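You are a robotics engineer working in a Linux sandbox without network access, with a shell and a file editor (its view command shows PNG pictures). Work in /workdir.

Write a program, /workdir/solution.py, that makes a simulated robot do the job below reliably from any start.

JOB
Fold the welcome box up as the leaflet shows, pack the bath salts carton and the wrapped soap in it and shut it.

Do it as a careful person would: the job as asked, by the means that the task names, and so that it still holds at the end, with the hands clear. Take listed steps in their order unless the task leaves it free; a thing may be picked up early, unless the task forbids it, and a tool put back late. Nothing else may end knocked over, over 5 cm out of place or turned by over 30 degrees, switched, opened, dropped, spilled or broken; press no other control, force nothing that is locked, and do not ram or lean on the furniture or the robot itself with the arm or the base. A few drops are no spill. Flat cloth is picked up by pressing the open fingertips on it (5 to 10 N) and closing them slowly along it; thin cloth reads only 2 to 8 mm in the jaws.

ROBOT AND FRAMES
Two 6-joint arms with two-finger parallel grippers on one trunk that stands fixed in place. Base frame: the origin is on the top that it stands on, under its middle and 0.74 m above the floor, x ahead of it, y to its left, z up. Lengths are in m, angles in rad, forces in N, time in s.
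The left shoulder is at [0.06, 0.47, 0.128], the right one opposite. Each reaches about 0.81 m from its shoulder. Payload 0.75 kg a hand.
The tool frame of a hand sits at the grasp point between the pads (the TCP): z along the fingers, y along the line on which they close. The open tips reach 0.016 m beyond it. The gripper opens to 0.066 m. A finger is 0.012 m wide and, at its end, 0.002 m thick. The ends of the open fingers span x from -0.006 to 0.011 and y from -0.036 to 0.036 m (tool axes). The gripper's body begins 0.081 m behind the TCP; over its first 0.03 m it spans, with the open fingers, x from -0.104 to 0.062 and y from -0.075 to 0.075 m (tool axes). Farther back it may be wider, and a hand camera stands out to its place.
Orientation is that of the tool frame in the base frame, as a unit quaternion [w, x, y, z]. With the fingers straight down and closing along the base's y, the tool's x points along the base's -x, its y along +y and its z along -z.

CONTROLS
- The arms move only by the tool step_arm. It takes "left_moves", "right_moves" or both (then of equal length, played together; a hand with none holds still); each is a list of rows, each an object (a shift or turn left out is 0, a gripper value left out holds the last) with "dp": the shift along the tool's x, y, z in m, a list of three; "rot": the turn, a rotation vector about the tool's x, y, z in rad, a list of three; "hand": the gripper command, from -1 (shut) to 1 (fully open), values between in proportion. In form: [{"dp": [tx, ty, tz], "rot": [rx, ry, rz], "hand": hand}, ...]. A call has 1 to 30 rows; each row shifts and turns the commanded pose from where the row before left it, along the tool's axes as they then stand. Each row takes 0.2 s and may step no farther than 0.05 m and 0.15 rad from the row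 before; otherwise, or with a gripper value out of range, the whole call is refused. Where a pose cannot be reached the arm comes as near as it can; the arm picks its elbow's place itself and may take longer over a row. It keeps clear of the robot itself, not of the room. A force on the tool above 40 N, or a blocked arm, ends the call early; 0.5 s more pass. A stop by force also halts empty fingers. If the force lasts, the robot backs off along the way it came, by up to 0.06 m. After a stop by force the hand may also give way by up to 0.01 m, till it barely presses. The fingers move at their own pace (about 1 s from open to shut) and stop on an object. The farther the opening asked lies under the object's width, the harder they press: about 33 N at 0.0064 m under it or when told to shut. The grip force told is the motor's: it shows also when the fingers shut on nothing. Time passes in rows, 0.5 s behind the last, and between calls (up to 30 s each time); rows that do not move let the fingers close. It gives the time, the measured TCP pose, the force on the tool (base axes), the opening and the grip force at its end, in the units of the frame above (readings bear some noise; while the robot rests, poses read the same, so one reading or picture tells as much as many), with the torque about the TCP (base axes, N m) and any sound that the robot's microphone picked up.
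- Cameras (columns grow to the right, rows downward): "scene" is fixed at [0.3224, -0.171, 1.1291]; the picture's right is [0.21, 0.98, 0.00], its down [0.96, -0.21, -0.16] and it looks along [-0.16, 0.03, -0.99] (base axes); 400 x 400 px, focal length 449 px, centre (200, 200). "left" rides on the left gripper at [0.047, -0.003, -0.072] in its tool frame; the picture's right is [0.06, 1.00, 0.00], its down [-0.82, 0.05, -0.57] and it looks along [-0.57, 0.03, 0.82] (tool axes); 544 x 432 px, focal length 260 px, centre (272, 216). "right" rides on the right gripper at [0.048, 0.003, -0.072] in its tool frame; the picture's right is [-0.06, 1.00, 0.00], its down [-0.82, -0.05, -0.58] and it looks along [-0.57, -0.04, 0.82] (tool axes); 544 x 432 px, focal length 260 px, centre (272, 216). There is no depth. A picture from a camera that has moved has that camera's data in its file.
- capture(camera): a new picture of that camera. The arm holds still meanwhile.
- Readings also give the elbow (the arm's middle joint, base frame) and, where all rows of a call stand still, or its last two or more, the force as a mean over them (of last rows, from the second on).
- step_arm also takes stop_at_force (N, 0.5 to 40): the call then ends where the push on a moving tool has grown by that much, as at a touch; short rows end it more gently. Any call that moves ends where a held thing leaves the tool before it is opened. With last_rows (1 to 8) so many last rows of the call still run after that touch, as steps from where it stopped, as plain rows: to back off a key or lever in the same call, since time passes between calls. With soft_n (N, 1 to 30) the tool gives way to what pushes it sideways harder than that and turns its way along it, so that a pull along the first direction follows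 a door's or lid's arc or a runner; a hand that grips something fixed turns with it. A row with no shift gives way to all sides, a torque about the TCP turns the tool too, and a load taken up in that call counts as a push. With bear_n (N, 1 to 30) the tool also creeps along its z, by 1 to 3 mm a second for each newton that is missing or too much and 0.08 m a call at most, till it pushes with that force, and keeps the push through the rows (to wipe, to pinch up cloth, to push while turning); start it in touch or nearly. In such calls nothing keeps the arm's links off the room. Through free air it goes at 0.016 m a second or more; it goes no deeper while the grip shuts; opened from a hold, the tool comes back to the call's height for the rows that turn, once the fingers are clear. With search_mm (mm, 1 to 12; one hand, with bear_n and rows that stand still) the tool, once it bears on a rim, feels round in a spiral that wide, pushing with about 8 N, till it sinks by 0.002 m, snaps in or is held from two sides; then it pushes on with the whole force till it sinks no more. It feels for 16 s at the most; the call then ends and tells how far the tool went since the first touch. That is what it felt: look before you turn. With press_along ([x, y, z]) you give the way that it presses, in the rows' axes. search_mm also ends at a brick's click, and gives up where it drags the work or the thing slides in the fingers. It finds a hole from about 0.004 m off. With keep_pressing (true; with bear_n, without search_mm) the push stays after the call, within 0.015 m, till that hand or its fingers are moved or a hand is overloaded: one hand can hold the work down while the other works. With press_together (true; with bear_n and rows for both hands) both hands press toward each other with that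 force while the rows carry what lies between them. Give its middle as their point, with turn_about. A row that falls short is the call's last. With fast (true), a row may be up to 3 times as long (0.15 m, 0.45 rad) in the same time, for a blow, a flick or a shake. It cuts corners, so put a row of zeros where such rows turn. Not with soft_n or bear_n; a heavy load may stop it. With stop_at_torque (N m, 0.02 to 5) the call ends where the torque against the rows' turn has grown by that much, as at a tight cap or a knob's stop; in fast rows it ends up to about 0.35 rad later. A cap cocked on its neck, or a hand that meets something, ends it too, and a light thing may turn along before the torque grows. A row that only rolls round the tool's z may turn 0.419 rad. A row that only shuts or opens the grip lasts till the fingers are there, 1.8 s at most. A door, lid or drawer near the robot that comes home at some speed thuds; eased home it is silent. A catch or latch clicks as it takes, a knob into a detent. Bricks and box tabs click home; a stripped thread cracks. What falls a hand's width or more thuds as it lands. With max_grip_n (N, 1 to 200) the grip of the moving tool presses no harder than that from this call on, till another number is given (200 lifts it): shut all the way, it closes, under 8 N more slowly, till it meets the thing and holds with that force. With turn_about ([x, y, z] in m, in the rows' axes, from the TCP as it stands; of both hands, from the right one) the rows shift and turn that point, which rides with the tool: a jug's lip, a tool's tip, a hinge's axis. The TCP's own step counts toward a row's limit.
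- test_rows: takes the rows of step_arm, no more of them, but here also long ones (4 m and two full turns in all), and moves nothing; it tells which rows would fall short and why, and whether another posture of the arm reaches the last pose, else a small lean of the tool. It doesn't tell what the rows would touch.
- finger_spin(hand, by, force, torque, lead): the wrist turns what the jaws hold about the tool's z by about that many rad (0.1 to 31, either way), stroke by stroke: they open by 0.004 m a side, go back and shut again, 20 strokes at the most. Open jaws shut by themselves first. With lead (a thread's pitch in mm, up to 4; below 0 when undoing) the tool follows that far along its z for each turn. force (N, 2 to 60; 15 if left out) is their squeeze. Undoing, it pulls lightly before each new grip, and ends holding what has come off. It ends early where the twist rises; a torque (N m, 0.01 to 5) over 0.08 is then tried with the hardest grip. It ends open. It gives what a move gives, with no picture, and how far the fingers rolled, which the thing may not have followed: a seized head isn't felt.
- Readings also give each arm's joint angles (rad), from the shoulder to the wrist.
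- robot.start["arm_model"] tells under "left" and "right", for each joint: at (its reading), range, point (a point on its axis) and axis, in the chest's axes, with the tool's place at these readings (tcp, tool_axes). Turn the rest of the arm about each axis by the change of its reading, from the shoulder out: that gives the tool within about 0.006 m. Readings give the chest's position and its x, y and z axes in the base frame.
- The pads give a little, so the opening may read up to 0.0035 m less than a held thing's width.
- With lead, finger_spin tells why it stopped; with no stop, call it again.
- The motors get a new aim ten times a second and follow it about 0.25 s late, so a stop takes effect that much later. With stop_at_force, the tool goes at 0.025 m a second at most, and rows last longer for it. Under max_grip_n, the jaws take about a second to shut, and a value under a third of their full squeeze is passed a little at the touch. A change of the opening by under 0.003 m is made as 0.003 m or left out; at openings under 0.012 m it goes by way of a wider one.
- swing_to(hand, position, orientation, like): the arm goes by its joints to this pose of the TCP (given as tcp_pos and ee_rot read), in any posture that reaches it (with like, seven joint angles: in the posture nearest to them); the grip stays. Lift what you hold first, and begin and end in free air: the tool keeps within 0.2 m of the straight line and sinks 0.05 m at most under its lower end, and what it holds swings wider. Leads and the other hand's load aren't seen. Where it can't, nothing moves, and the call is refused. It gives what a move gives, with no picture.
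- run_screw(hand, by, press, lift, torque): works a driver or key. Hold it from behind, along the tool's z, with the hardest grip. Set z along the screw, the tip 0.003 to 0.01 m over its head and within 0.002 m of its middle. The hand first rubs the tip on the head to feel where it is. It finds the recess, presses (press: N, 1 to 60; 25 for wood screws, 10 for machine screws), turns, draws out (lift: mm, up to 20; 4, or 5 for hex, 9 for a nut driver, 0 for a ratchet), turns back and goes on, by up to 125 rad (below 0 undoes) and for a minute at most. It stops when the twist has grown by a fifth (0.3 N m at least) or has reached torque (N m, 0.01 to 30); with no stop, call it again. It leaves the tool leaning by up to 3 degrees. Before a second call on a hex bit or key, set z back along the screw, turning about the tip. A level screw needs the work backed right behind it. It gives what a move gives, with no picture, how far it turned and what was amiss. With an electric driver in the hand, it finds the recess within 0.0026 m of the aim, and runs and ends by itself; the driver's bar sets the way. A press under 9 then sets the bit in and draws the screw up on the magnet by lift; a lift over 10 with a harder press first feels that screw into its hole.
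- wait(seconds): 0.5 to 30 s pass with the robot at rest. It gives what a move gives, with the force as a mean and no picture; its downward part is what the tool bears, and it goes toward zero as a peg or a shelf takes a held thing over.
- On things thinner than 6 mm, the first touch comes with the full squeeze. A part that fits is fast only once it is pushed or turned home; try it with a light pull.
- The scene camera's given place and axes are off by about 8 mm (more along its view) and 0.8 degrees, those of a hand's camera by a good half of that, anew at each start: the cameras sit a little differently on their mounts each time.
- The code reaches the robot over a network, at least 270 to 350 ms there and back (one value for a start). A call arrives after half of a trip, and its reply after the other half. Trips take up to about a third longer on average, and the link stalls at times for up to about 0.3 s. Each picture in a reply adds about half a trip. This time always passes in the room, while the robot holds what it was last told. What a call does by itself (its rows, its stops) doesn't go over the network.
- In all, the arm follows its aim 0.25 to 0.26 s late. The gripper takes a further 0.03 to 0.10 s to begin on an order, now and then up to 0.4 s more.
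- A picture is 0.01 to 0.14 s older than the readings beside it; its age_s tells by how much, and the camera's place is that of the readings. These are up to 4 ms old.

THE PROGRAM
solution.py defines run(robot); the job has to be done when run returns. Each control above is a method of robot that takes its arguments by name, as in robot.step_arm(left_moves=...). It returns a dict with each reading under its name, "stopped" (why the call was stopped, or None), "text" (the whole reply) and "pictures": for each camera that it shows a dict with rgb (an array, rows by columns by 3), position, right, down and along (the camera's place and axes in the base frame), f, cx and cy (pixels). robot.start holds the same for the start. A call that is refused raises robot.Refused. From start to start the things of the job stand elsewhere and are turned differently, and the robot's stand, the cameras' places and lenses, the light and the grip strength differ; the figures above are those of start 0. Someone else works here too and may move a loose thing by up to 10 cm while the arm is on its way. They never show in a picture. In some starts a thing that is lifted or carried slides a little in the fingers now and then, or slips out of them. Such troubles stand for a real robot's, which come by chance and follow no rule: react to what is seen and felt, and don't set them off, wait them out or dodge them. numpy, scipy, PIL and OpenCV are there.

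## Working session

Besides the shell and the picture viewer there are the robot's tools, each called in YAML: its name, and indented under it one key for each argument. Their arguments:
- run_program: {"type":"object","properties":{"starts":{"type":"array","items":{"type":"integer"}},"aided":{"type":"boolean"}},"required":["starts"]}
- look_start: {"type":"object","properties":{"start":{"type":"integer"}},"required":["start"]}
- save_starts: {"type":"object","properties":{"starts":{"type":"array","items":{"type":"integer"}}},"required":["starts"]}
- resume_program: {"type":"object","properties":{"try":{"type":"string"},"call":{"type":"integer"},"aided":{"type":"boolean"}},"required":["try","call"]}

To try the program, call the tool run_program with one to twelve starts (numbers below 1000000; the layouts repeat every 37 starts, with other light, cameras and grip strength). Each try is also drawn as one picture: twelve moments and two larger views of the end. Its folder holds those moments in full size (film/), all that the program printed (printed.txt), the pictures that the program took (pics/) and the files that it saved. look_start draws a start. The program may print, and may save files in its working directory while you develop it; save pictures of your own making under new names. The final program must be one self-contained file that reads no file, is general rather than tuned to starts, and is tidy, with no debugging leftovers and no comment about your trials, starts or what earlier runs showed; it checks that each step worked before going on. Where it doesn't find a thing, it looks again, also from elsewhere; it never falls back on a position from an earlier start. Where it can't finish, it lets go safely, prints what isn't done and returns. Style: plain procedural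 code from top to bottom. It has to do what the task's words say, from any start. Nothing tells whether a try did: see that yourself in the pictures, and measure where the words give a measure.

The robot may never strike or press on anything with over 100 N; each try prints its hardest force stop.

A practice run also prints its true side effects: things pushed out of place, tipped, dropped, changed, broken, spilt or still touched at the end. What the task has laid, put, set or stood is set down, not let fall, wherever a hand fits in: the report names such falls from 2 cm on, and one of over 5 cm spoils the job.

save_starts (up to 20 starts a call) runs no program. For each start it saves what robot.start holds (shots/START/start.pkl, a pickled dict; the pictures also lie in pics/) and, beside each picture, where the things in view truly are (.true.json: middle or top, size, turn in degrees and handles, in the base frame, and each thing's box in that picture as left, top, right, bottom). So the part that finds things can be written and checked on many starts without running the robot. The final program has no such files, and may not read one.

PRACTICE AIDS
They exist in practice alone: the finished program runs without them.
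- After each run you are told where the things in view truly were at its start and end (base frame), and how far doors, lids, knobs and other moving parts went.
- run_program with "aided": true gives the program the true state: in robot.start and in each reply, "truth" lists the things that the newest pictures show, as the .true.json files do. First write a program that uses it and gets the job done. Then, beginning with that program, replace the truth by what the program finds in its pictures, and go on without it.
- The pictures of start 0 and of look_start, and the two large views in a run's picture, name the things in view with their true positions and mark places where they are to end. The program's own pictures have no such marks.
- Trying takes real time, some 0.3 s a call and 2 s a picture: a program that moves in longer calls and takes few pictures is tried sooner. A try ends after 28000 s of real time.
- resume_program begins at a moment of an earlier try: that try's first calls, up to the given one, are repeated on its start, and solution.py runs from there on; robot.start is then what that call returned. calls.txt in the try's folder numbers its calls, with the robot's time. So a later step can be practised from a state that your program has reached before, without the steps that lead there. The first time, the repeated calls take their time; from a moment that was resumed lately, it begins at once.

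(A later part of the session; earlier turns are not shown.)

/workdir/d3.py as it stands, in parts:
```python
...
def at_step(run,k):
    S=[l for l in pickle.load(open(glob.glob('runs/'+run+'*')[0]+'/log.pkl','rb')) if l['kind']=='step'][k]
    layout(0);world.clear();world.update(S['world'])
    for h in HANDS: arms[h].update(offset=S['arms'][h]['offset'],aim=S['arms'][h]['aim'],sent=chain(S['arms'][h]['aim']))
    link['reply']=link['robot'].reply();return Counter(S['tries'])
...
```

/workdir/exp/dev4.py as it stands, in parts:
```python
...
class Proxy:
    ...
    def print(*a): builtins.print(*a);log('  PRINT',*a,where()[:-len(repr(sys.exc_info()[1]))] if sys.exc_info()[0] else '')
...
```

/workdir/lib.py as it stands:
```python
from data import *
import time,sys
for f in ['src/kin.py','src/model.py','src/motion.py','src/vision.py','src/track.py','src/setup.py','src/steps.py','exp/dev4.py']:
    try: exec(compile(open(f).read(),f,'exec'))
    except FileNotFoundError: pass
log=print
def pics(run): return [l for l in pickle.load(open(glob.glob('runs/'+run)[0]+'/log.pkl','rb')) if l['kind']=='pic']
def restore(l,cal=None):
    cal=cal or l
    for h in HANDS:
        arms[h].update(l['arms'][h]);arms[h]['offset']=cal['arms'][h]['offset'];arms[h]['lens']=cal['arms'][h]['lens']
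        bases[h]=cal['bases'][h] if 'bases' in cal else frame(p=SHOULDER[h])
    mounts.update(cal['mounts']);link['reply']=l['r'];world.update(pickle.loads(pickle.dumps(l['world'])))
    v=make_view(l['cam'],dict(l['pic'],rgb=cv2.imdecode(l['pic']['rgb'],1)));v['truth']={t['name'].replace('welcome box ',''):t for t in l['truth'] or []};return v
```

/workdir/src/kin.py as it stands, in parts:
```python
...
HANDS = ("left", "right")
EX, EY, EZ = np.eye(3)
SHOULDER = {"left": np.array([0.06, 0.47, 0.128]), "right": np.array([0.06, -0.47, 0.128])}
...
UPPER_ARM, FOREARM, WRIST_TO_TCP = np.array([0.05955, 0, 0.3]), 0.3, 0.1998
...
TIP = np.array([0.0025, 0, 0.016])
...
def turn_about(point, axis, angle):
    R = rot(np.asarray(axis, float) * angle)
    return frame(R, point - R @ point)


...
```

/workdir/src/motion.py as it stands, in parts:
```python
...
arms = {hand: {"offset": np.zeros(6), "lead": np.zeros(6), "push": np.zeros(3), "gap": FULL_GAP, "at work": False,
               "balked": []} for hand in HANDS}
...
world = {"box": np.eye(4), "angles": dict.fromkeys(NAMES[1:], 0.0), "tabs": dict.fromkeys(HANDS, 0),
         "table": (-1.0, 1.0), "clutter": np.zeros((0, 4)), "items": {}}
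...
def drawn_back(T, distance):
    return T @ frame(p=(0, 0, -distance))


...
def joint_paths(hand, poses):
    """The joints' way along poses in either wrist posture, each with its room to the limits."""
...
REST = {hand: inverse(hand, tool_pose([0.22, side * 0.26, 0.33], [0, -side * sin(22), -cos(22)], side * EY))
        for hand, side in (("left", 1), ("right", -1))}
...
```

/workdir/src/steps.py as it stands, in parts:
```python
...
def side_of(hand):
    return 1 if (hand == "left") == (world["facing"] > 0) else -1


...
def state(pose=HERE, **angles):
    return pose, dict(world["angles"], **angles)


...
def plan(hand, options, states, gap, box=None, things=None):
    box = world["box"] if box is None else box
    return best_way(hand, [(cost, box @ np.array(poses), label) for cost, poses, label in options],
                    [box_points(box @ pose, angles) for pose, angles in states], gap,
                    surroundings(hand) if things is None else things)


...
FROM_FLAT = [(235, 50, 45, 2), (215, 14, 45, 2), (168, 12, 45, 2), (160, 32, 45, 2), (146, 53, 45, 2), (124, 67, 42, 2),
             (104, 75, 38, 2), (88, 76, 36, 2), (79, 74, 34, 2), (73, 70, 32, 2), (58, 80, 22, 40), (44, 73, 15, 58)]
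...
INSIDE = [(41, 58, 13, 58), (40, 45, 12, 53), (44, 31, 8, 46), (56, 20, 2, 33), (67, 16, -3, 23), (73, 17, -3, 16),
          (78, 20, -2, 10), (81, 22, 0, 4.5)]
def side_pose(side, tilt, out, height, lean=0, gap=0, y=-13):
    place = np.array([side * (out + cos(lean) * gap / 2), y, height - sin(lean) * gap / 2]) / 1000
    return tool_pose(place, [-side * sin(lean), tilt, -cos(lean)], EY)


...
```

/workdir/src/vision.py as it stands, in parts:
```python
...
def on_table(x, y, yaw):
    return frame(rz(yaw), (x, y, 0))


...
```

```bash
cd /workdir && cat exp/dev4.py exp/h7.py d3.py; cat sm.sh lg.sh
```

```text
# ================= dev harness
import builtins,pickle,time,traceback,sys
np.set_printoptions(precision=3,suppress=True,linewidth=200,legacy='1.25')
LOG=[];D={'n':0,'truth':{},'pics':0}
def log(*a):
    with open('log.txt','a') as f: builtins.print(D['n'],*a,file=f)
TN={'front':'front wall','back':'back wall','lid':'lid','tuck':'tuck flap'}
for s_,n_ in (('+','right'),('-','left')):
    TN.update({'front ear'+s_:n_+' front ear','back ear'+s_:n_+' back ear','wing'+s_:n_+' lid wing','outer'+s_:n_+' outer wall','rim'+s_:n_+' wall top','inner'+s_:n_+' inner wall'})
def note(r):
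    for t in r.get('truth',[]) or []: D['truth'][t['name'].replace('welcome box ','')]=dict(t,n=D['n'])
def snapshot(): return pickle.loads(pickle.dumps({'world':world,'arms':arms,'mounts':mounts,'bases':bases}))
class Proxy:
    def __init__(s,robot): s.r=robot;s.Refused=robot.Refused;s.start=robot.start;note(robot.start)
    def __getattr__(s,name):
        def call(**kw):
            try: r=getattr(s.r,name)(**kw)
            except s.Refused as e: D['n']+=1;log('REFUSED',name,str(e)[:100]);raise
            D['n']+=1
            if name=='capture':
                note(r);cam=kw['camera'];pic=r['pictures'][cam];D['pics']+=1
                LOG.append({'kind':'pic','tag':D.get('tag',''),'n':D['n'],'cam':cam,'pic':dict(pic,rgb=cv2.imencode('.jpg',pic['rgb'],[1,96,cv2.IMWRITE_JPEG_SAMPLING_FACTOR,cv2.IMWRITE_JPEG_SAMPLING_FACTOR_444])[1].ravel()),'truth':r.get('truth'),'r':{k:v for k,v in link['reply'].items() if k not in('pictures','truth')},**snapshot()})
            else:
                extra=[l for l in r['text'].split('\n') if not l.startswith(('left_','right_','chest','time','left joints','right joints','stops so far'))]
                if extra: log('  !',[e[:90] for e in extra])
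                for h in HANDS:
                    if (h+'_moves' in kw or kw.get('hand')==h) and np.linalg.norm(np.array(r[h+'_contact_force'])+arms[h]['push'])>14: log('  FORCE',h,r[h+'_contact_force'])
                LOG.append({'kind':'move','n':D['n'],'name':name,'r':{k:v for k,v in r.items() if k not in('pictures','truth','text')},'aim':{h:arms[h].get('aim') for h in HANDS}})
            return r
        return call
def where(): return ' '.join(f.name for f in traceback.extract_tb(sys.exc_info()[2]))+' '+repr(sys.exc_info()[1])
SH=lambda k:k.replace('front ear','fe').replace('back ear','be').replace('outer','o').replace('inner','i').replace('rim','r').replace('wing','w').replace('front','F').replace('back','B').replace('lid','L').replace('tuck','T')
def true_box():
    b=D['truth'].get('welcome box');return None if b is None else on_table(*b['centre'][:2],np.radians(b['yaw']))
def report(views,worked=()):
    B=true_box();a=world['angles'];s='  look %.2f (%.0f,%.0f,%.0f)'%(agreement(views),*world['box'][:2,3]*1000,np.degrees(yaw_of(world['box'])))
    if B is not None and 'OFF' in D:
        E=inv(D['OFF']@B)@world['box'];s+=' err(%.0f,%.0f,%.0f)'%(*E[:2,3]*1000,np.degrees(yaw_of(E)))
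    for k in NAMES[1:]:
        t=D['truth'].get(TN[k]);fresh=t is not None and t['n']>=D['n']-3
        if k in worked or abs(a[k]-D.get('last',{}).get(k,0))>4 or fresh and abs(t['now']-a[k])>4: s+=' %s=%.0f'%(SH(k),a[k])+('/%.0f'%t['now'] if fresh else '')
    D['last']=dict(a);log(s)
STOP=lambda s,tries:tries[s[0]]>=(12 if "up" in s[0] else 5)
STATE=None
def instrument():
    global look,next_step,print,get_ready
    _look=look;_next=next_step;_ready=get_ready
    def look(worked=(),*a,**k):
        v=_look(worked,*a,**k);report(v,worked);return v
    def next_step(tries):
        LOG.append({'kind':'step','n':D['n'],'tries':dict(tries),'wood':dict(wood_tones),'OFF':D.get('OFF'),**snapshot()})
        s=_next(tries);D['tag']=s[0] if s else 'end';LOG[-1]['tag']=D['tag']
        log('#%d'%(sum(l['kind']=='step' for l in LOG)-1),D['tag'],*[x for x in (s or [])[3:] if isinstance(x,str)],'t=%.0f cpu=%.0f p%d'%(link['reply']['time'],time.process_time(),D['pics']))
        if s and (STOP(s,tries)): raise KeyboardInterrupt
        return s
    def print(*a): builtins.print(*a);log('  PRINT',*a,where()[:-len(repr(sys.exc_info()[1]))] if sys.exc_info()[0] else '')
    def get_ready():
        _ready();B=true_box()
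        if B is not None: D['OFF']=world['box']@inv(B)
        log('ready',flat_pose(world['box']),'edge %.3f'%world['edge'],{k[0]:flat_pose(v) for k,v in world['items'].items()})
def run(robot):
    open('log.txt','w').close();robot=Proxy(robot);instrument()
    try:
        if STATE:
            import base64,zlib
            S=pickle.loads(zlib.decompress(base64.b64decode(STATE)));link.update(robot=robot,reply=robot.start);D['n']=S['n']
            if S['OFF'] is not None: D['OFF']=S['OFF']
            world.update(S['world']);mounts.update(S['mounts']);bases.update(S['bases']);wood_tones.update(S['wood'])
            for h in HANDS: arms[h].update(S['arms'][h])
            act('wait',seconds=0.5)
            main(Counter(S['tries']))
        else:
            raise_arms(robot);get_ready();main(Counter())
    except KeyboardInterrupt: log('stopped')
    except Exception: log(traceback.format_exc()[-700:])
    finally: pickle.dump(LOG,open('log.pkl','wb'))
def main(tries): do_job(tries)

_wc=work_card
def work_card(hand,way):
    for k,w in enumerate(way):
        _wc(hand,[w])
        if not any(map(latched,HANDS)) and len(way)==8 and k==1:
            n=D['n'];[link['robot'].capture(camera=h) for h in HANDS];E=inv(world['box'])@D['OFF']@true_box()
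            log('    row1',*['%s=%.0f'%(SH(k),D['truth'][TN[k]]['now']) for k in [sided(n,hand) for n in SIDE_WALL]+['front','back'] if TN[k] in D['truth'] and D['truth'][TN[k]]['n']>n],'box(%.0f,%.0f,%.0f)'%(*E[:2,3]*1000,np.degrees(yaw_of(E))))
__name__='x';exec(open('dry.py').read())
def at_step(run,k):
    S=[l for l in pickle.load(open(glob.glob('runs/'+run+'*')[0]+'/log.pkl','rb')) if l['kind']=='step'][k]
    layout(0);world.clear();world.update(S['world'])
    for h in HANDS: arms[h].update(offset=S['arms'][h]['offset'],aim=S['arms'][h]['aim'],sent=chain(S['arms'][h]['aim']))
    link['reply']=link['robot'].reply();return Counter(S['tries'])
exec(sys.argv[1])
#!/bin/bash
# sm.sh RUN : one line of steps per start + troubles
for d in runs/$1*; do echo "== ${d:5} $(grep -o '#[0-9]* [a-z +-]* t=' $d/log.txt | sed -E 's/#[0-9]* //;s/ t=//;s/ (left|right)$//;s/front wall up/RF/;s/back wall up/FB/;s/box between the arms/C/;s/front square/FS/;s/front ear/fe/;s/back ear/be/;s/side wall/S/;s/bath salts carton (p|f).*/\1B/;s/wrapped soap (p|f).*/\1W/;s/wing crease/w/;s/wing/q/;s/lid shut/L/' | tr '\n' ' ') $(grep -o 't=[0-9]*' $d/log.txt | tail -1)"; grep -E "PRINT|Error|Trouble|REFUSED|  ! |stopped$" $d/log.txt | grep -vE "held thing left the tool; the c|click, click" | cut -c1-150 | head -${2:-8}; done
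#!/bin/bash
# lg.sh RUNPREFIX [lines]
r=${1:-$(ls runs | tail -1 | cut -c1-3)}; for d in runs/$r*; do echo "== $d"; cut -c1-220 $d/log.txt | tail -${2:-80}; done
```

```bash
cd /workdir && ls -d runs/082* && grep -n -B6 -A4 "no room" runs/082_start225/log.txt | cut -c1-200 | head -60; grep -n -B4 -A3 "no room" runs/082_start255/log.txt runs/082_start230/log.txt | cut -c1-220 | head -60; cat dry.py
```

```text
runs/082_start225
runs/082_start229
runs/082_start230
runs/082_start235
runs/082_start238
runs/082_start239
runs/082_start241
runs/082_start243
runs/082_start252
runs/082_start255
runs/082_start256
runs/082_start259
24-338 #11 front ear+ right t=592 cpu=69 p77
25-370   look 0.51 (187,-5,-90) err(-1,-1,1) fe+=81/82
26-370 #12 back ear+ right t=646 cpu=73 p82
27-400   look 0.52 (186,-3,-90) err(-1,0,1) be+=83/84
28-400 #13 side wall- left t=698 cpu=77 p87
29-420   look 0.54 (191,-2,-94) err(-1,0,0) B=87/85 L=-6/-4 be+=89/86
30:422   PRINT side wall-: no room for the left hand do_job fold_side approach 
31-431   look 0.52 (183,-9,-93) err(0,-0,1) B=78 be+=84/84 o-=0/-0 r-=31/0 i-=-28/-0
32-431 #14 box between the arms t=750 cpu=85 p95
33-449   look 0.52 (191,-0,-90) err(0,-0,0) r-=28/0 i-=-27/-0
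34-449 #15 side wall- left t=781 cpu=89 p100
35-469   look 0.51 (196,3,-93) err(-1,-1,-0) B=87/86 L=-7/-6 be+=89/87
36:471   PRINT side wall-: no room for the left hand do_job fold_side approach 
37-480   look 0.51 (189,-4,-94) err(-1,-0,0) B=76 be+=83/84 o-=0 r-=30/0 i-=-30/0
38-480 #16 box between the arms t=833 cpu=98 p108
39-498   look 0.52 (193,-1,-90) err(-1,-0,1) r-=30/0 i-=-30/0
40-498 #17 side wall- left t=864 cpu=101 p113
41-518   look 0.51 (197,2,-93) err(-2,-0,1) B=86/86 be+=89/87
42:520   PRINT side wall-: no room for the left hand do_job fold_side approach 
43-529   look 0.51 (188,-5,-95) err(-1,-0,0) B=77 be+=82/84 o-=0 r-=32/0 i-=-31/0
44-529 #18 box between the arms t=915 cpu=110 p121
runs/082_start255/log.txt-28-396 #12 back ear+ right t=652 cpu=76 p88
runs/082_start255/log.txt-29-426   look 0.52 (190,-4,-90) err(1,1,-1) be+=84/84
runs/082_start255/log.txt-30-426 #13 side wall- left t=702 cpu=80 p93
runs/082_start255/log.txt-31-446   look 0.56 (197,-1,-96) err(2,1,0) B=92/91 L=-11/-10
runs/082_start255/log.txt:32:448   PRINT side wall-: no room for the left hand do_job fold_side approach 
runs/082_start255/log.txt-33-458   look 0.52 (196,-8,-96) err(1,1,-0) B=75 fe+=72/73 be+=82/83 o-=0/0 r-=0/0 i-=0/-0
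runs/082_start255/log.txt-34-458 #14 box between the arms t=750 cpu=87 p101
runs/082_start255/log.txt-35-480   look 0.53 (196,-8,-96) err(1,1,-0)
runs/082_start255/log.txt-36-480 #15 front ear+ right t=795 cpu=100 p106
runs/082_start255/log.txt-37-512   look 0.52 (195,-8,-96) err(1,1,-0) fe+=84/86
runs/082_start255/log.txt-38-512 #16 side wall- left t=846 cpu=104 p111
runs/082_start255/log.txt-39-532   look 0.58 (202,-4,-100) err(1,2,-0) B=94/92 L=-14/-12 be+=90/87
runs/082_start255/log.txt:40:534   PRINT side wall-: no room for the left hand do_job fold_side approach 
runs/082_start255/log.txt-41-544   look 0.52 (199,-13,-102) err(1,1,0) B=75 be+=82/82 o-=0/-0 r-=0/1 i-=0/-0
runs/082_start255/log.txt-42-544 #17 box between the arms t=893 cpu=110 p119
runs/082_start255/log.txt-43-566   look 0.52 (199,-12,-102) err(1,1,-0)
--
runs/082_start230/log.txt-27-379 #12 back ear+ right t=654 cpu=65 p85
runs/082_start230/log.txt-28-409   look 0.53 (181,-19,-93) err(-1,-1,-0) be+=88/89
runs/082_start230/log.txt-29-409 #13 side wall- left t=708 cpu=67 p90
runs/082_start230/log.txt-30-429   look 0.55 (184,-16,-97) err(0,-0,1) B=88/87 L=-9/-8
runs/082_start230/log.txt:31:431   PRINT side wall-: no room for the left hand do_job fold_side approach 
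runs/082_start230/log.txt-32-441   look 0.55 (180,-24,-97) err(-0,-1,0) B=76 fe+=77/78 o-=0/0 r-=0/-0 i-=0/-0
runs/082_start230/log.txt-33-441 #14 box between the arms t=757 cpu=73 p98
runs/082_start230/log.txt-34-459   look 0.53 (188,-2,-91) err(-0,-1,-0) B=72
exec(open('lib.py').read())
import traceback
class Refused(Exception): pass
class Fake:
    Refused=Refused
    def __init__(s): s.t=0
    def reply(s):
        r={'stopped':None,'text':''}
        for h in HANDS:
            q=arms[h]['aim'];T=forward(h,q);x,y,z,w=Rotation.from_matrix(T[:3,:3]).as_quat()
            m=min((q-JOINT_RANGE[:,0]).min(),(JOINT_RANGE[:,1]-q).min())
            if m<0: OUT.append('LIMIT%s'%h[0])
            r.update({h+'_tcp_pos':T[:3,3],h+'_ee_rot':[w,x,y,z],h+'_joint angles':np.insert(q*JOINT_SIGNS[h],2,0),h+'_contact_force':-arms[h]['push'],h+'_finger_gap':0.006 if arms[h]['gap']==0.0025 else max(arms[h]['gap'],0.0015),h+'_grasp_force':15})
        return r
    def step_arm(s,**k):
        s.t+=0.9+0.2*len(list(k.values())[0]);r=s.reply()
        if any(arms[h]['gap']==0.0045 for h in HANDS): r['text']='click'
        return r
    def swing_to(s,**k): s.t+=2.5;return s.reply()
    def wait(s,seconds): s.t+=seconds;return s.reply()
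def layout(s,rng=None):
    T=truth(s);b=T['welcome box'];A=b['yaw']<0
    for h in HANDS: arms[h].update({'aim':REST[h].copy(),'sent':chain(REST[h]),'gap':FULL_GAP,'at work':False,'push':np.zeros(3)});arms[h].pop('holds',None)
    world.clear();world.update(angles=dict.fromkeys(NAMES[1:],0.),tabs=dict.fromkeys(HANDS,0),items={},box=on_table(*b['centre'][:2],np.radians(b['yaw'])),facing=0. if A else np.pi)
    world['edge']=EDGE[s];world['table']=sorted([world['edge'],world['edge']+2*np.cos(world['facing'])])
    l=T.get('leaflet',{'centre':[-0.18,0.1],'yaw':90});L=on_table(*l['centre'][:2],np.radians(l['yaw']+90))@frame(p=(-0.094,0,0))
    face = leaflet_points(np.linspace(-1, 1, 21), np.linspace(0, 1, 12));back = leaflet_points((-1, 1), np.linspace(0, 2, 12)) * [1, 1, 0]
    sh=[t for k,t in T.items() if 'sham' in k];c=sh[0]['centre'] if sh else ((0.42,0.28) if A else (-0.12,-0.33))
    world['clutter']=np.r_[balls(apply(L,np.r_[face,back]),0.008),[(*c[:2],0.008,0.022),(*c[:2],0.043,0.022)]]
    for n in ITEMS: world['items'][n]=frame(rz(np.radians(T[n]['yaw'])),[*T[n]['centre'][:2],ITEMS[n][2]/2])
    map_room();link['robot']=Fake();link['reply']=link['robot'].reply()
try: EDGE=pickle.load(open('edges.pkl','rb'))
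except FileNotFoundError:
    EDGE={}
    for s in range(37):
        st=start(s);link['reply']=st;wood_tones.clear()
        for h in HANDS: take_up_pose(h)
        try: EDGE[s]=find_table_edge([make_view('scene',st['pictures']['scene'])],0. if truth(s)['welcome box']['yaw']<0 else np.pi)
        except Trouble: EDGE[s]=None
    pickle.dump(EDGE,open('edges.pkl','wb'));print(EDGE)
OUT=[]
take_view=lambda c:None;agreement=lambda *a:1;fit_box=lambda *a:None;find_block=lambda v,c,s,near,*a:(near,1)
_ap=approach
def approach(hand,options,states,gap,*a,**k):
    e=plan(hand,options,states,gap,*a,**k)[0]
    if e<-0.2: OUT.append('%s%.2f'%(hand[0],e))
    if e==-np.inf: D['fail']=(hand,options,states,gap,snapshot())
    return _ap(hand,options,states,gap,*a,**k)
def why(hand,options,states,gap,box=None,things=None):
    box=world['box'] if box is None else box;things=surroundings(hand) if things is None else things;R=[]
    for i,(cost,poses,lab) in enumerate(options):
        for Q,room in joint_paths(hand,box@np.array(poses)):
            if room<-0.3: continue
            far=np.array([[9,9,9.]]);c=np.array([(clearance(hand,q,gap,things,far,True),clearance(hand,q,gap,balls(far),box_points(box@states[min(k,len(states)-1)][0],states[min(k,len(states)-1)][1]),True)) for k,q in enumerate(Q)])
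            R.append((min(room/0.2,c.min()/0.015),'opt %d room %.2f things %.0f@%d card %.0f@%d'%(i,room,c[:,0].min()*1e3,c[:,0].argmin(),c[:,1].min()*1e3,c[:,1].argmin()),Q.min(0).round(1),Q.max(0).round(1)))
    for r in sorted(R,key=lambda r:-r[0])[:4]: print('   ',*r[1:])
SN={'raise_front':'RF','fold_back':'FB','carry':'C','square_front':'SF','fold_front_ear':'fe','fold_back_ear':'be','fold_side':'S','pack':'P','fold_wing':'w','fold_tuck':'T','squeeze_wing':'q','shut_lid':'L'}
def go(s,stop=None,verbose=False,prep=None):
    layout(s);OUT.clear();tries=Counter();t=time.time()
    if prep: prep()
    try:
        while step:=next_step(tries):
            name,folds,action,*a=step;tries[name]+=1;n=SN.get(action.__name__,action.__name__)
            if n==stop: break
            OUT.append(n);B=world['box'];I=dict(world['items'])
            if tries[name]>7: raise Trouble('loop')
            action(*a)
            for h in HANDS: let_go(h)
            if B is not world['box']: OUT[-1]+='(%.0f,%.0f,%.0f)'%(*world['box'][:2,3]*100,np.degrees(yaw_of(world['box'])))
            for k in I:
                if I[k] is not world['items'][k] and n!='P': OUT[-1]+='[%s %.0f,%.0f]'%(k[0],*world['items'][k][:2,3]*100)
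            look(folds)
    except Trouble as e:
        OUT.append('FAIL '+' '.join(f.name for f in traceback.extract_tb(sys.exc_info()[2])[1:])+': '+str(e))
        if verbose and 'fail' in D: why(*D.pop('fail')[:4])
    print(s,' '.join(OUT),'| %.0fs cpu %.0f'%(link['robot'].t,time.time()-t),flush=True)
if __name__=='__main__':
    for s in sys.argv[2:]: go(int(s),sys.argv[1],True)
```

```bash
cd /workdir && for d in runs/082*; do echo "$d: $(grep -B1 -A1 -m1 'side wall' $d/log.txt | cut -c1-110 | tr '\n' '|')"; done; cat src/kin.py src/model.py
```

```text
runs/082_start225: 400   look 0.52 (186,-3,-90) err(-1,0,1) be+=83/84|400 #13 side wall- left t=698 cpu=77 p87|420   look 0.54 (191,-2,-94) err(-1,0,0) B=87/85 L=-6/-4 be+=89/86|
runs/082_start229: 375   look 0.54 (260,-3,90) err(0,0,0) be-=87/86|375 #12 side wall+ left t=645 cpu=73 p82|395   look 0.53 (262,-1,90) err(0,0,-0) B=88/87 L=-11/-10 fe-=88/84 be-=94/91|
runs/082_start230: 409   look 0.53 (181,-19,-93) err(-1,-1,-0) be+=88/89|409 #13 side wall- left t=708 cpu=67 p90|429   look 0.55 (184,-16,-97) err(0,-0,1) B=88/87 L=-9/-8|
runs/082_start235: 373   look 0.54 (259,-1,92) err(1,0,1) be-=84/84|373 #12 side wall+ left t=624 cpu=68 p85|393   look 0.52 (261,0,92) err(1,1,0) B=87/85 L=-9/-7 be-=89/90|
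runs/082_start238: 374   look 0.57 (257,0,89) err(-0,1,-1) be-=85/85|374 #12 side wall+ left t=621 cpu=52 p82|394   look 0.56 (259,3,90) err(-0,1,-0) B=89/87 L=-12/-11 be-=90/90|
runs/082_start239: 384   look 0.54 (256,-1,93) err(-0,-0,0) be-=84/84|384 #12 side wall+ left t=665 cpu=69 p85|404   look 0.52 (258,1,92) err(-1,1,0) B=86/85 L=-11/-9 fe-=90/85 be-=91/90|
runs/082_start241: 349   look 0.56 (258,2,90) err(-0,2,-0) be-=86/86|349 #11 side wall+ left t=603 cpu=58 p77|369   look 0.57 (260,2,90) err(-2,1,-0) B=89/88 L=-12/-10|
runs/082_start243: 368   look 0.52 (189,-4,-90) err(-0,0,0) be+=85/85|368 #12 side wall- left t=642 cpu=80 p82|388   look 0.54 (195,-3,-93) err(0,1,-0) B=88/87 L=-7/-6|
runs/082_start252: 406   look 0.52 (179,1,-91) err(-0,0,0) be+=86/87|406 #13 side wall- left t=674 cpu=74 p90|426   look 0.56 (182,4,-94) err(-0,0,-0) B=93/91 L=-14/-12|
runs/082_start255: 426   look 0.52 (190,-4,-90) err(1,1,-1) be+=84/84|426 #13 side wall- left t=702 cpu=80 p93|446   look 0.56 (197,-1,-96) err(2,1,0) B=92/91 L=-11/-10|
runs/082_start256: 325   look 0.57 (259,1,90) err(-0,0,0) be-=84/85|325 #10 side wall+ left t=558 cpu=50 p72|346   look 0.54 (258,3,91) err(-0,1,-1) B=87/86 L=-9/-7 be-=91/90|
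runs/082_start259: 331   look 0.54 (260,2,91) err(0,1,0) be-=86/86|331 #10 side wall+ left t=549 cpu=49 p72|351   look 0.52 (261,4,92) err(0,1,0) B=88/85 L=-8/-5 fe-=87/84|
from collections import Counter
from contextlib import suppress
from itertools import product

import numpy as np
import cv2
from scipy.spatial.distance import cdist
from scipy.spatial.transform import Rotation

HANDS = ("left", "right")
EX, EY, EZ = np.eye(3)
SHOULDER = {"left": np.array([0.06, 0.47, 0.128]), "right": np.array([0.06, -0.47, 0.128])}
JOINT_SIGNS = {"left": np.array([-1, 1, 1, -1, 1, -1]), "right": np.ones(6)}
UPPER_ARM, FOREARM, WRIST_TO_TCP = np.array([0.05955, 0, 0.3]), 0.3, 0.1998
JOINT_RANGE = np.array([[-3.05, 3.05], [-1.81, 1.22], [0.035, 3.1], [-3.05, 3.05], [-1.83, 2.19], [-3.05, 3.05]])
FULL_GAP = 0.066
TIP = np.array([0.0025, 0, 0.016])


def rot(v):
    return cv2.Rodrigues(np.asarray(v, float))[0]


def rotvec(R):
    return Rotation.from_matrix(R).as_rotvec()


def unit(v):
    v = np.asarray(v, float)
    return v / np.linalg.norm(v)


def frame(R=np.eye(3), p=(0, 0, 0)):
    T = np.eye(4)
    T[:3, :3], T[:3, 3] = R, p
    return T


def inv(T):
    return frame(T[:3, :3].T, -T[:3, :3].T @ T[:3, 3])


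def apply(T, points):
    return np.asarray(points, float) @ T[:3, :3].T + T[:3, 3]


def turn_about(point, axis, angle):
    R = rot(np.asarray(axis, float) * angle)
    return frame(R, point - R @ point)


def read_pose(reply, hand):
    """The tool's pose from the shoulder, as the motors tell it."""
    w, x, y, z = reply[hand + "_ee_rot"]
    return frame(Rotation.from_quat([x, y, z, w]).as_matrix(), reply[hand + "_tcp_pos"] - SHOULDER[hand])


def read_joints(reply, hand):
    return np.delete(reply[hand + "_joint angles"], 2) * JOINT_SIGNS[hand]


def rz(a):
    c, s = np.cos(a), np.sin(a)
    return np.array([[c, -s, 0], [s, c, 0], [0, 0, 1.0]])


def ry(a):
    c, s = np.cos(a), np.sin(a)
    return np.array([[c, 0, s], [0, 1.0, 0], [-s, 0, c]])


def chain(q):
    """The tool's pose from the shoulder."""
    R = rz(q[0]) @ ry(q[1])
    p = R @ UPPER_ARM
    R = R @ ry(q[2])
    p = p + R[:, 2] * FOREARM
    R = R @ rz(q[3]) @ ry(q[4]) @ rz(q[5])
    return frame(R, p + R[:, 2] * WRIST_TO_TCP)


def wrap(a):
    return (a + np.pi) % (2 * np.pi) - np.pi


def unchain(T, near=None):
    """Joint angles for a tool pose from the shoulder, in the wrist posture closest to `near`."""
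    w = T[:3, 3] - T[:3, 2] * WRIST_TO_TCP
    upper, bend = np.linalg.norm(UPPER_ARM), np.arctan2(UPPER_ARM[0], UPPER_ARM[2])
    waist = np.arctan2(w[1], w[0])
    elbow = np.arccos(np.clip((w @ w - upper ** 2 - FOREARM ** 2) / (2 * upper * FOREARM), -1, 1))
    shoulder = np.arctan2(np.hypot(w[0], w[1]), w[2]) - np.arctan2(FOREARM * np.sin(elbow), upper + FOREARM * np.cos(elbow))
    M = (rz(waist) @ ry(shoulder + elbow)).T @ T[:3, :3]
    roll, pitch = np.arctan2(M[1, 2], M[0, 2]), np.arccos(np.clip(M[2, 2], -1, 1))
    if near is not None and abs(wrap(roll - near[3])) > np.pi / 2:
        roll, pitch = wrap(roll + np.pi), -pitch
    N = (rz(roll) @ ry(pitch)).T @ M
    return np.array([waist, shoulder - bend, elbow + bend, roll, pitch, np.arctan2(N[1, 0], N[0, 0])])


bases = {hand: frame(p=SHOULDER[hand]) for hand in HANDS}


def forward(hand, q):
    return bases[hand] @ chain(q)


def inverse(hand, T, near=None):
    return unchain(inv(bases[hand]) @ T, near)


def arm_statics(hand, q):
    """The joints' axes and places, and the torque of the arm's own weight about each."""
    waist = rz(q[0])
    upper = waist @ ry(q[1])
    fore = upper @ ry(q[2])
    rolled = fore @ rz(q[3])
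    tool_z = (rolled @ ry(q[4]))[:, 2]
    elbow = upper @ UPPER_ARM
    wrist = elbow + fore[:, 2] * FOREARM
    axes = np.array([EZ, waist[:, 1], waist[:, 1], fore[:, 2], rolled[:, 1], tool_z])
    places = np.array([0 * elbow, 0 * elbow, elbow, wrist, wrist, wrist])
    links = ((2, 0.8, 0.75 * elbow), (3, 1.1, elbow + 0.15 * fore[:, 2]), (5, 1.0, wrist + 0.09 * tool_z))
    torque = np.zeros(6)
    for joints, mass, centre in links:
        torque[:joints] += -9.81 * mass * np.cross(axes[:joints], centre - places[:joints])[:, 2]
    return axes, apply(bases[hand], places), torque


# ---------------------------------------------------------------- the box
# Box frame: origin under the middle of the floor, x along its length, y toward the lid, z up.

CARD = 0.0016
SALTS, SOAP = "bath salts carton", "wrapped soap"
ITEMS = {SALTS: np.array([0.085, 0.05, 0.017]), SOAP: np.array([0.075, 0.048, 0.018])}


def make_panels():
    """Each panel: name, parent, a point and the axis of its crease, its outline on the flat blank."""
    def mirrored(half):
        return half + [(-x, y) for x, y in half[::-1]]
    notch = [(10.5 * np.sin(a), -112.8 + 10.5 * np.cos(a)) for a in np.radians([12, 38, 64, 90])]
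    corner = [(52 + 22 * np.cos(a), 252 + 22 * np.sin(a)) for a in np.radians([0, 22, 45, 68, 90])]
    ear = [(83.3, 58.2), (131.5, 58.2), (135.4, 62.2), (135.4, 95.7), (110.3, 109.9), (83.3, 111.5)]
    wing = [(77.5, 115.4), (85, 116.8), (95, 121.4), (105, 130.3), (115, 143.5), (126.7, 162), (126.7, 201.3),
            (77.5, 218.2)]
    table = [("floor", None, (0, 0), EX, mirrored([(85.7, -56), (85.7, 56)])),
             ("front", "floor", (0, -56), -EX, mirrored(notch + [(83.3, -112.8), (83.3, -56)])),
             ("back", "floor", (0, 56), EX, mirrored([(83.3, 56), (83.3, 112.8)])),
             ("lid", "back", (0, 112.8), EX, mirrored([(77.5, 112.8), (77.5, 222.6)])),
             ("tuck", "lid", (0, 222.6), EX, mirrored([(74, 222.6)] + corner))]
    for s, side in ((1, "+"), (-1, "-")):
        for name, parent, x, outline in (
                ("front ear", "front", 83.3, [(x, -y) for x, y in ear[::-1]]),
                ("back ear", "back", 83.3, ear),
                ("wing", "lid", 77.5, wing),
                ("outer", "floor", 85.7, [(85.7, -56.8), (142.8, -56.8), (142.8, 56.8), (85.7, 56.8)]),
                ("rim", "outer" + side, 142.8, [(142.8, -54), (147.6, -54), (147.6, 54), (142.8, 54)]),
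                ("inner", "rim" + side, 147.6, [(147.6, -53.5), (203.3, -51), (203.3, 51), (147.6, 53.5)])):
            table.append((name + side, parent, (s * x, 0), -s * EY, [(s * x, y) for x, y in outline[::s]]))
    return {name: {"parent": parent, "pivot": np.array([x / 1000, y / 1000, CARD / 2]), "axis": axis,
                   "outline": np.array(outline) / 1000} for name, parent, (x, y), axis, outline in table}


def inside(outline, points):
    a, b = outline, np.roll(outline, -1, 0)
    x, y = points[:, :1], points[:, 1:2]
    crossed = (a[:, 1] > y) != (b[:, 1] > y)
    at = a[:, 0] + (y - a[:, 1]) * (b[:, 0] - a[:, 0]) / (b[:, 1] - a[:, 1] + 1e-12)
    return (crossed & (x < at)).sum(1) % 2 == 1


def make_edges():
    """Points along the panels' outlines and the floor's slots: panel, place, direction, cut or creased."""
    loops = [(k, panel["outline"]) for k, panel in enumerate(PANELS.values())]
    slot = np.array([(-1.8, -12), (-1.8, 12), (1.8, 12), (1.8, -12)])
    slots = [(0, (slot + (x, y)) / 1000) for x in (-81.3, 81.3) for y in (-29.7, 29.7)]
    rows = []
    for k, outline in loops + slots:
        for a, b in zip(outline, np.roll(outline, -1, 0)):
            count = max(1, round(np.linalg.norm(b - a) / 0.004))
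            rows += [(k, *(a + (b - a) * (i + 0.5) / count), CARD / 2, *unit(b - a), 0) for i in range(count)]
    rows = np.array(rows)
    panel, place, along = rows[:, 0].astype(int), rows[:, 1:4], rows[:, 4:]
    beyond = place + 0.0004 * np.cross(along, EZ)
    creased = np.any([inside(outline, beyond) & (panel != k) for k, outline in loops], 0)
    return {"panel": panel, "place": place, "along": along, "creased": creased}


def make_surface(name):
    grid = np.mgrid[-0.21:0.21:0.014, -0.119:0.28:0.014].reshape(2, -1).T
    grid = grid[inside(PANELS[name]["outline"], grid)]
    return np.r_[np.c_[grid, np.full(len(grid), CARD / 2)], EDGES["place"][EDGES["panel"] == NAMES.index(name)][::2]]


PANELS = make_panels()
NAMES = list(PANELS)
EDGES = make_edges()
SURFACE = {name: make_surface(name) for name in NAMES}


def panel_frames(angles):
    """Where each panel is carried from its place on the flat blank, for fold angles in degrees."""
    frames = {"floor": np.eye(4)}
    for name in NAMES[1:]:
        panel = PANELS[name]
        frames[name] = frames[panel["parent"]] @ turn_about(panel["pivot"], panel["axis"], np.radians(angles.get(name, 0)))
    return frames
```

```bash
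cd /workdir && cat > sw2.py <<'EOF'
def opts(hand,tilt,roll,rows=None):
    side=side_of(hand);rows=rows or FROM_FLAT+INSIDE
    way = [(side_pose(side, np.interp(lean, (18, 33), (0.2, tilt)), out, height, lean, gap)
                @ turn_about(TIP, side * EZ, np.interp(out, (117, 165), (0, roll))), gap / 1000) for out, height, lean, gap in rows]
    return [(0,[T for T,_ in way],way)]
t=at_step('082_start255',13)
world['angles'].update(back=93,lid=-12)
for yaw in (-100,-96,-90,-84):
  world['box']=on_table(0.195,-0.002,np.radians(yaw))
  print('yaw',yaw)
  for tr in ((-0.1,1.2),(-0.2,1.3)):
    o=opts('left',*tr)
    for Q,room in joint_paths('left',world['box']@np.array(o[0][1])):
        if room>-0.3:
            w=[np.linalg.norm((drawn_back(world['box']@T, WRIST_TO_TCP)[:3, 3] - SHOULDER['left'])[:2]) for T in o[0][1]]
            print(tr,'room %.2f'%room,'wr %.3f'%min(w),Q.min(0).round(2),Q.max(0).round(2),Q[:,5].argmax(),Q[:,5].argmin())
EOF
python3 d3.py "exec(open('sw2.py').read())"
```

```text
yaw -100
(-0.1, 1.2) room -0.08 wr 0.229 [-1.35 -0.08  1.82 -1.33  0.65  1.84] [-0.42  0.33  2.53  0.25  0.98  3.13] 5 16
(-0.2, 1.3) room -0.06 wr 0.250 [-1.35 -0.01  1.82 -1.22  0.67  1.84] [-0.41  0.33  2.46  0.25  1.04  3.11] 5 16
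yaw -96
(-0.1, 1.2) room -0.04 wr 0.203 [-1.36 -0.16  1.81 -1.45  0.64  1.76] [-0.45  0.34  2.61  0.24  1.    3.09] 5 16
(-0.2, 1.3) room -0.03 wr 0.224 [-1.36 -0.09  1.81 -1.31  0.65  1.76] [-0.43  0.34  2.54  0.24  1.    3.08] 5 16
yaw -90
(-0.1, 1.2) room 0.05 wr 0.167 [-1.38 -0.28  1.79 -1.66  0.53  1.62] [-0.54  0.35  2.73  0.24  1.03  3.  ] 5 14
(-0.2, 1.3) room 0.04 wr 0.186 [-1.38 -0.21  1.79 -1.49  0.64  1.62] [-0.49  0.35  2.67  0.24  1.03  3.01] 5 14
yaw -84
(-0.1, 1.2) room -0.02 wr 0.134 [-1.4  -0.41  1.77 -1.95  0.39  1.46] [-0.71  0.37  2.82  0.26  1.06  2.88] 5 13
(-0.2, 1.3) room 0.04 wr 0.151 [-1.4  -0.33  1.77 -1.72  0.53  1.46] [-0.62  0.37  2.78  0.26  1.06  2.93] 5 13
```

```bash
cd /workdir && cat > sw2.py <<'EOF'
def opts(hand,tilt,roll,lo=117,rows=None):
    side=side_of(hand);rows=rows or FROM_FLAT+INSIDE
    way = [(side_pose(side, np.interp(lean, (18, 33), (0.2, tilt)), out, height, lean, gap)
                @ turn_about(TIP, side * EZ, np.interp(out, (lo, 165), (0, roll))), gap / 1000) for out, height, lean, gap in rows]
    return [(0,[T for T,_ in way],way)]
t=at_step('082_start255',13)
world['angles'].update(back=93,lid=-12)
for yaw in (-104,-96,-90,-80):
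  world['box']=on_table(0.195,-0.002,np.radians(yaw))
  print('yaw',yaw)
  for tr in ((-0.1,1.2,117),(-0.1,1.2,90),(0.05,1.0,117),(0.05,1.0,90),(0.2,0,117),(-0.35,1.3,100)):
    o=opts('left',*tr)
    for Q,room in joint_paths('left',world['box']@np.array(o[0][1])):
        if room>-0.3:
            print(tr,'room %.2f'%room,'ease %.2f'%plan('left',o,[state()],0.002)[0],Q[:13,5].round(2))
EOF
python3 d3.py "exec(open('sw2.py').read())"
```

```text
yaw -104
(-0.1, 1.2, 117) room -0.12 ease -inf [2.52 2.64 2.58 2.6  2.83 3.17 3.13 3.02 2.94 2.86 2.34 2.07 2.04]
(-0.1, 1.2, 90) room 0.03 ease -0.00 [2.52 2.64 2.58 2.55 2.65 2.8  2.91 3.02 2.94 2.86 2.34 2.07 2.04]
(0.05, 1.0, 117) room -0.18 ease -inf [2.79 2.98 2.94 2.9  3.03 3.23 3.1  2.95 2.85 2.75 2.27 2.07 2.04]
(0.05, 1.0, 90) room 0.07 ease 0.20 [2.79 2.98 2.94 2.86 2.89 2.92 2.91 2.95 2.85 2.75 2.27 2.07 2.04]
(-0.35, 1.3, 100) room -0.03 ease -inf [2.34 2.41 2.34 2.37 2.56 2.84 3.08 3.07 3.   2.94 2.43 2.07 2.04]
yaw -96
(-0.1, 1.2, 117) room -0.04 ease -inf [2.47 2.67 2.62 2.6  2.79 3.09 3.   2.87 2.77 2.67 2.05 1.82 1.8 ]
(-0.1, 1.2, 90) room 0.18 ease 0.64 [2.47 2.67 2.62 2.55 2.62 2.71 2.77 2.87 2.77 2.67 2.05 1.82 1.8 ]
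(0.05, 1.0, 117) room -0.06 ease -inf [2.72 3.03 3.02 2.92 3.   3.11 2.87 2.7  2.58 2.46 1.97 1.82 1.8 ]
(0.05, 1.0, 90) room 0.02 ease 0.04 [2.72 3.03 3.02 2.89 2.85 2.79 2.68 2.7  2.58 2.46 1.97 1.82 1.8 ]
(-0.35, 1.3, 100) room 0.05 ease -inf [2.32 2.43 2.36 2.36 2.53 2.79 3.   2.99 2.91 2.84 2.18 1.82 1.8 ]
yaw -90
(-0.1, 1.2, 117) room 0.05 ease 0.20 [2.4  2.69 2.67 2.6  2.76 3.   2.86 2.71 2.61 2.5  1.83 1.64 1.63]
(-0.1, 1.2, 90) room 0.11 ease 0.47 [2.4  2.69 2.67 2.56 2.58 2.62 2.63 2.71 2.61 2.5  1.83 1.64 1.63]
(0.05, 1.0, 117) room -0.09 ease -inf [2.61 3.09 3.14 3.   3.   2.95 2.6  2.41 2.29 2.18 1.74 1.64 1.63]
(0.05, 1.0, 90) room -0.09 ease -inf [2.61 3.09 3.14 2.96 2.85 2.64 2.41 2.41 2.29 2.18 1.74 1.64 1.63]
(-0.35, 1.3, 100) room 0.11 ease -inf [2.29 2.45 2.38 2.36 2.52 2.75 2.94 2.91 2.84 2.75 1.97 1.64 1.63]
yaw -80
(-0.1, 1.2, 117) room -0.09 ease -inf [2.15 2.81 2.86 2.73 2.75 2.76 2.48 2.32 2.22 2.1  1.46 1.36 1.36]
(-0.1, 1.2, 90) room -0.09 ease -inf [2.15 2.81 2.86 2.68 2.58 2.39 2.25 2.32 2.22 2.1  1.46 1.36 1.36]
(0.05, 1.0, 117) room -0.14 ease -inf [-0.93  0.42  0.5   0.51  0.56  1.83  1.69  1.65  1.64  1.58  1.37  1.36  1.36]
(0.05, 1.0, 90) room -0.14 ease -inf [-0.93  0.42  0.5   0.48  0.41  1.52  1.51  1.65  1.64  1.58  1.37  1.36  1.36]
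(0.2, 0, 117) room -0.15 ease -inf [-0.11 -1.02 -1.03 -0.79 -0.43  0.27  0.78  0.92  1.01  1.07  1.29  1.36  1.36]
(-0.35, 1.3, 100) room 0.06 ease -inf [2.19 2.49 2.45 2.38 2.48 2.66 2.8  2.76 2.68 2.57 1.6  1.36 1.36]
```

```bash
cd /workdir && cat > sw2.py <<'EOF'
def opts(hand,L,lo,rows=None):
    side=side_of(hand);rows=rows or FROM_FLAT+INSIDE;O=[]
    for k,(tilt,roll) in enumerate(L):
        way = [(side_pose(side, np.interp(lean, (18, 33), (0.2, tilt)), out, height, lean, gap)
                @ turn_about(TIP, side * EZ, np.interp(out, (lo, 165), (0, roll))), gap / 1000) for out, height, lean, gap in rows]
        O.append((0.0001*k,[T for T,_ in way],k))
    return O
t=at_step('082_start255',13)
world['angles'].update(back=93,lid=-12)
L=((0.2,0),(-0.1,1.2),(-0.2,1.3),(0.02,1.1))
for h in HANDS: arms[h]['aim']=REST[h]
for hand in HANDS:
  sg=1 if hand=='left' else -1
  for x in (0.175,0.19,0.205):
    for y in (-0.025,0,0.025):
      s=''
      for dy in (-14,-10,-6,-3,0,3,6,10):
        world['box']=on_table(x,sg*y,np.radians(-90+sg*dy))
        e,_,k=plan(hand,opts(hand,L,90),[state()],0.002)
        s+=' %5.2f/%s'%(e,k) if k is not None else '    -   '
      print(hand,x,y,s)
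EOF
python3 d3.py "exec(open('sw2.py').read())"
```

```text
left 0.175 -0.025   0.88/3  0.91/3  0.66/1  0.67/1  0.45/1  0.16/1 -0.00/2    -   
left 0.175 0   0.56/3  0.77/3  0.66/1  0.49/1  0.14/1  0.11/2    -       -   
left 0.175 0.025   0.26/3  0.63/3  0.65/1  0.26/1  0.04/2    -       -       -   
left 0.19 -0.025   0.70/3  0.96/3  0.84/3  0.66/1  0.67/1  0.38/1  0.11/2  0.07/2
left 0.19 0   0.36/3  0.84/3  0.66/1  0.66/1  0.39/1  0.11/2  0.09/2    -   
left 0.19 0.025   0.08/3  0.59/3  0.62/1  0.54/1  0.16/1  0.08/2    -       -   
left 0.205 -0.025   0.26/3  0.80/3  0.94/3  0.80/3  0.67/1  0.60/1  0.32/1  0.11/2
left 0.205 0     -     0.44/3  0.81/3  0.66/1  0.65/1  0.31/1  0.11/2    -   
left 0.205 0.025     -     0.39/3  0.68/3  0.66/1  0.44/1  0.11/2  0.10/2    -   
right 0.175 -0.025   0.88/3  0.91/3  0.66/3  0.65/1  0.45/1  0.16/1 -0.00/2    -   
right 0.175 0   0.56/3  0.77/3  0.65/1  0.49/1  0.14/1  0.11/2    -       -   
right 0.175 0.025   0.26/3  0.63/3  0.65/1  0.26/1  0.11/2    -       -       -   
right 0.19 -0.025   0.70/3  0.96/3  0.84/3  0.65/1  0.66/1  0.38/1  0.11/1  0.07/2
right 0.19 0   0.38/3  0.84/3  0.65/1  0.65/1  0.39/1  0.11/2  0.09/2    -   
right 0.19 0.025   0.08/3  0.59/3  0.62/1  0.54/1  0.16/1  0.11/2    -       -   
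right 0.205 -0.025   0.55/3  0.96/3  0.94/3  0.80/3  0.65/1  0.60/1  0.32/1  0.11/2
right 0.205 0   0.23/3  0.71/3  0.81/3  0.65/1  0.65/1  0.31/1  0.11/2    -   
right 0.205 0.025     -     0.39/3  0.68/3  0.65/1  0.44/1  0.11/2  0.10/2    -   
```

```bash
cd /workdir && sed -n '40,64p' runs/082_start255/log.txt | cut -c1-150; for s in 243 252 230; do grep -A9 -m1 'side wall' runs/082_start$s/log.txt | cut -c1-120; done
```

```text
534   PRINT side wall-: no room for the left hand do_job fold_side approach 
544   look 0.52 (199,-13,-102) err(1,1,0) B=75 be+=82/82 o-=0/-0 r-=0/1 i-=0/-0
544 #17 box between the arms t=893 cpu=110 p119
566   look 0.52 (199,-12,-102) err(1,1,-0)
566 #18 box between the arms t=936 cpu=130 p124
584   look 0.50 (190,-1,-91) err(0,1,0)
584 #19 side wall- left t=971 cpu=135 p129
604   look 0.54 (195,1,-93) err(1,1,-0) B=93/92 be+=88/88
627     row1 o-=90 r-=99 i-=9 F=86 B=89 box(-0,-3,1)
631   ! ['stopped in row 1 (left hand): the held thing left the tool; the commanded pose is now the ']
633   ! ['stopped in row 1 (left hand): the held thing left the tool; the commanded pose is now the ']
638   ! ['heard: click, click']
653   look 0.50 (198,-1,-93) err(0,1,0) B=88 be+=83/84 o+=0/5 fe-=90/90 be-=90/90 o-=90/90 r-=90/88 i-=90/93
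653 #20 side wall+ right t=1095 cpu=140 p139
684   ! ['stopped in row 1 (right hand): the held thing left the tool; the commanded pose is now the']
687   ! ['heard: click, click']
703   look 0.57 (198,-2,-94) err(1,0,-0) fe+=90/90 be+=90/90 o+=90/90 r+=90/88 i+=90/92
703 #21 bath salts carton packed bath salts carton t=1182 cpu=143 p144
725   look 0.59 (198,-2,-94) err(1,0,-0)
725 #22 wrapped soap packed wrapped soap t=1228 cpu=147 p149
747   look 0.59 (197,-2,-94) err(1,0,-0)
747 #23 wing crease- left t=1272 cpu=151 p154
776   look 0.59 (197,-2,-94) err(1,1,0) L=-9/-10 w-=77/76
776 #24 wing crease+ right t=1327 cpu=153 p159
807   look 0.60 (197,-1,-93) err(1,1,0) L=-8/-10 w+=74/76
368 #12 side wall- left t=642 cpu=80 p82
388   look 0.54 (195,-3,-93) err(0,1,-0) B=88/87 L=-7/-6
389   FORCE right [2.7, -2.6, 21.6]
411     row1 o-=90 r-=85 i-=23 F=87 B=90 box(-0,-5,1)
415   ! ['stopped in row 1 (left hand): the held thing left the tool; the commanded pose is now the ']
417   ! ['stopped in row 1 (left hand): the held thing left the tool; the commanded pose is now the ']
422   ! ['heard: click, click']
437   look 0.52 (190,-4,-93) err(0,0,-0) fe-=90/90 be-=90 o-=90/90 r-=90/88 i-=90/92
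437 #13 side wall+ right t=748 cpu=85 p92
475   ! ['stopped in row 1 (right hand): the held thing left the tool; the commanded pose is now the']
406 #13 side wall- left t=674 cpu=74 p90
426   look 0.56 (182,4,-94) err(-0,0,-0) B=93/91 L=-14/-12
449     row1 o-=90 r-=97 i-=9 F=88 B=89 box(-1,-2,1)
454   ! ['stopped in row 1 (left hand): the held thing left the tool; the commanded pose is now the ']
459   ! ['heard: click, click']
474   look 0.51 (177,1,-94) err(-1,-0,0) B=89 fe-=90/90 be-=90/90 o-=90/90 r-=90/88 i-=90/92
474 #14 side wall+ right t=777 cpu=80 p100
505   ! ['stopped in row 1 (right hand): the held thing left the tool; the commanded pose is now the']
508   ! ['heard: click, click']
517 REFUSED swing_to it found no way there; nothing moved
409 #13 side wall- left t=708 cpu=67 p90
429   look 0.55 (184,-16,-97) err(0,-0,1) B=88/87 L=-9/-8
431   PRINT side wall-: no room for the left hand do_job fold_side approach 
441   look 0.55 (180,-24,-97) err(-0,-1,0) B=76 fe+=77/78 o-=0/0 r-=0/-0 i-=0/-0
441 #14 box between the arms t=757 cpu=73 p98
459   look 0.53 (188,-2,-91) err(-0,-1,-0) B=72
459 #15 side wall- left t=786 cpu=76 p103
479   look 0.53 (191,-0,-93) err(-1,-1,0) B=89/88
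480   FORCE right [2.5, -4.5, 22.8]
487   FORCE right [1.8, -8.1, 21.7]
```

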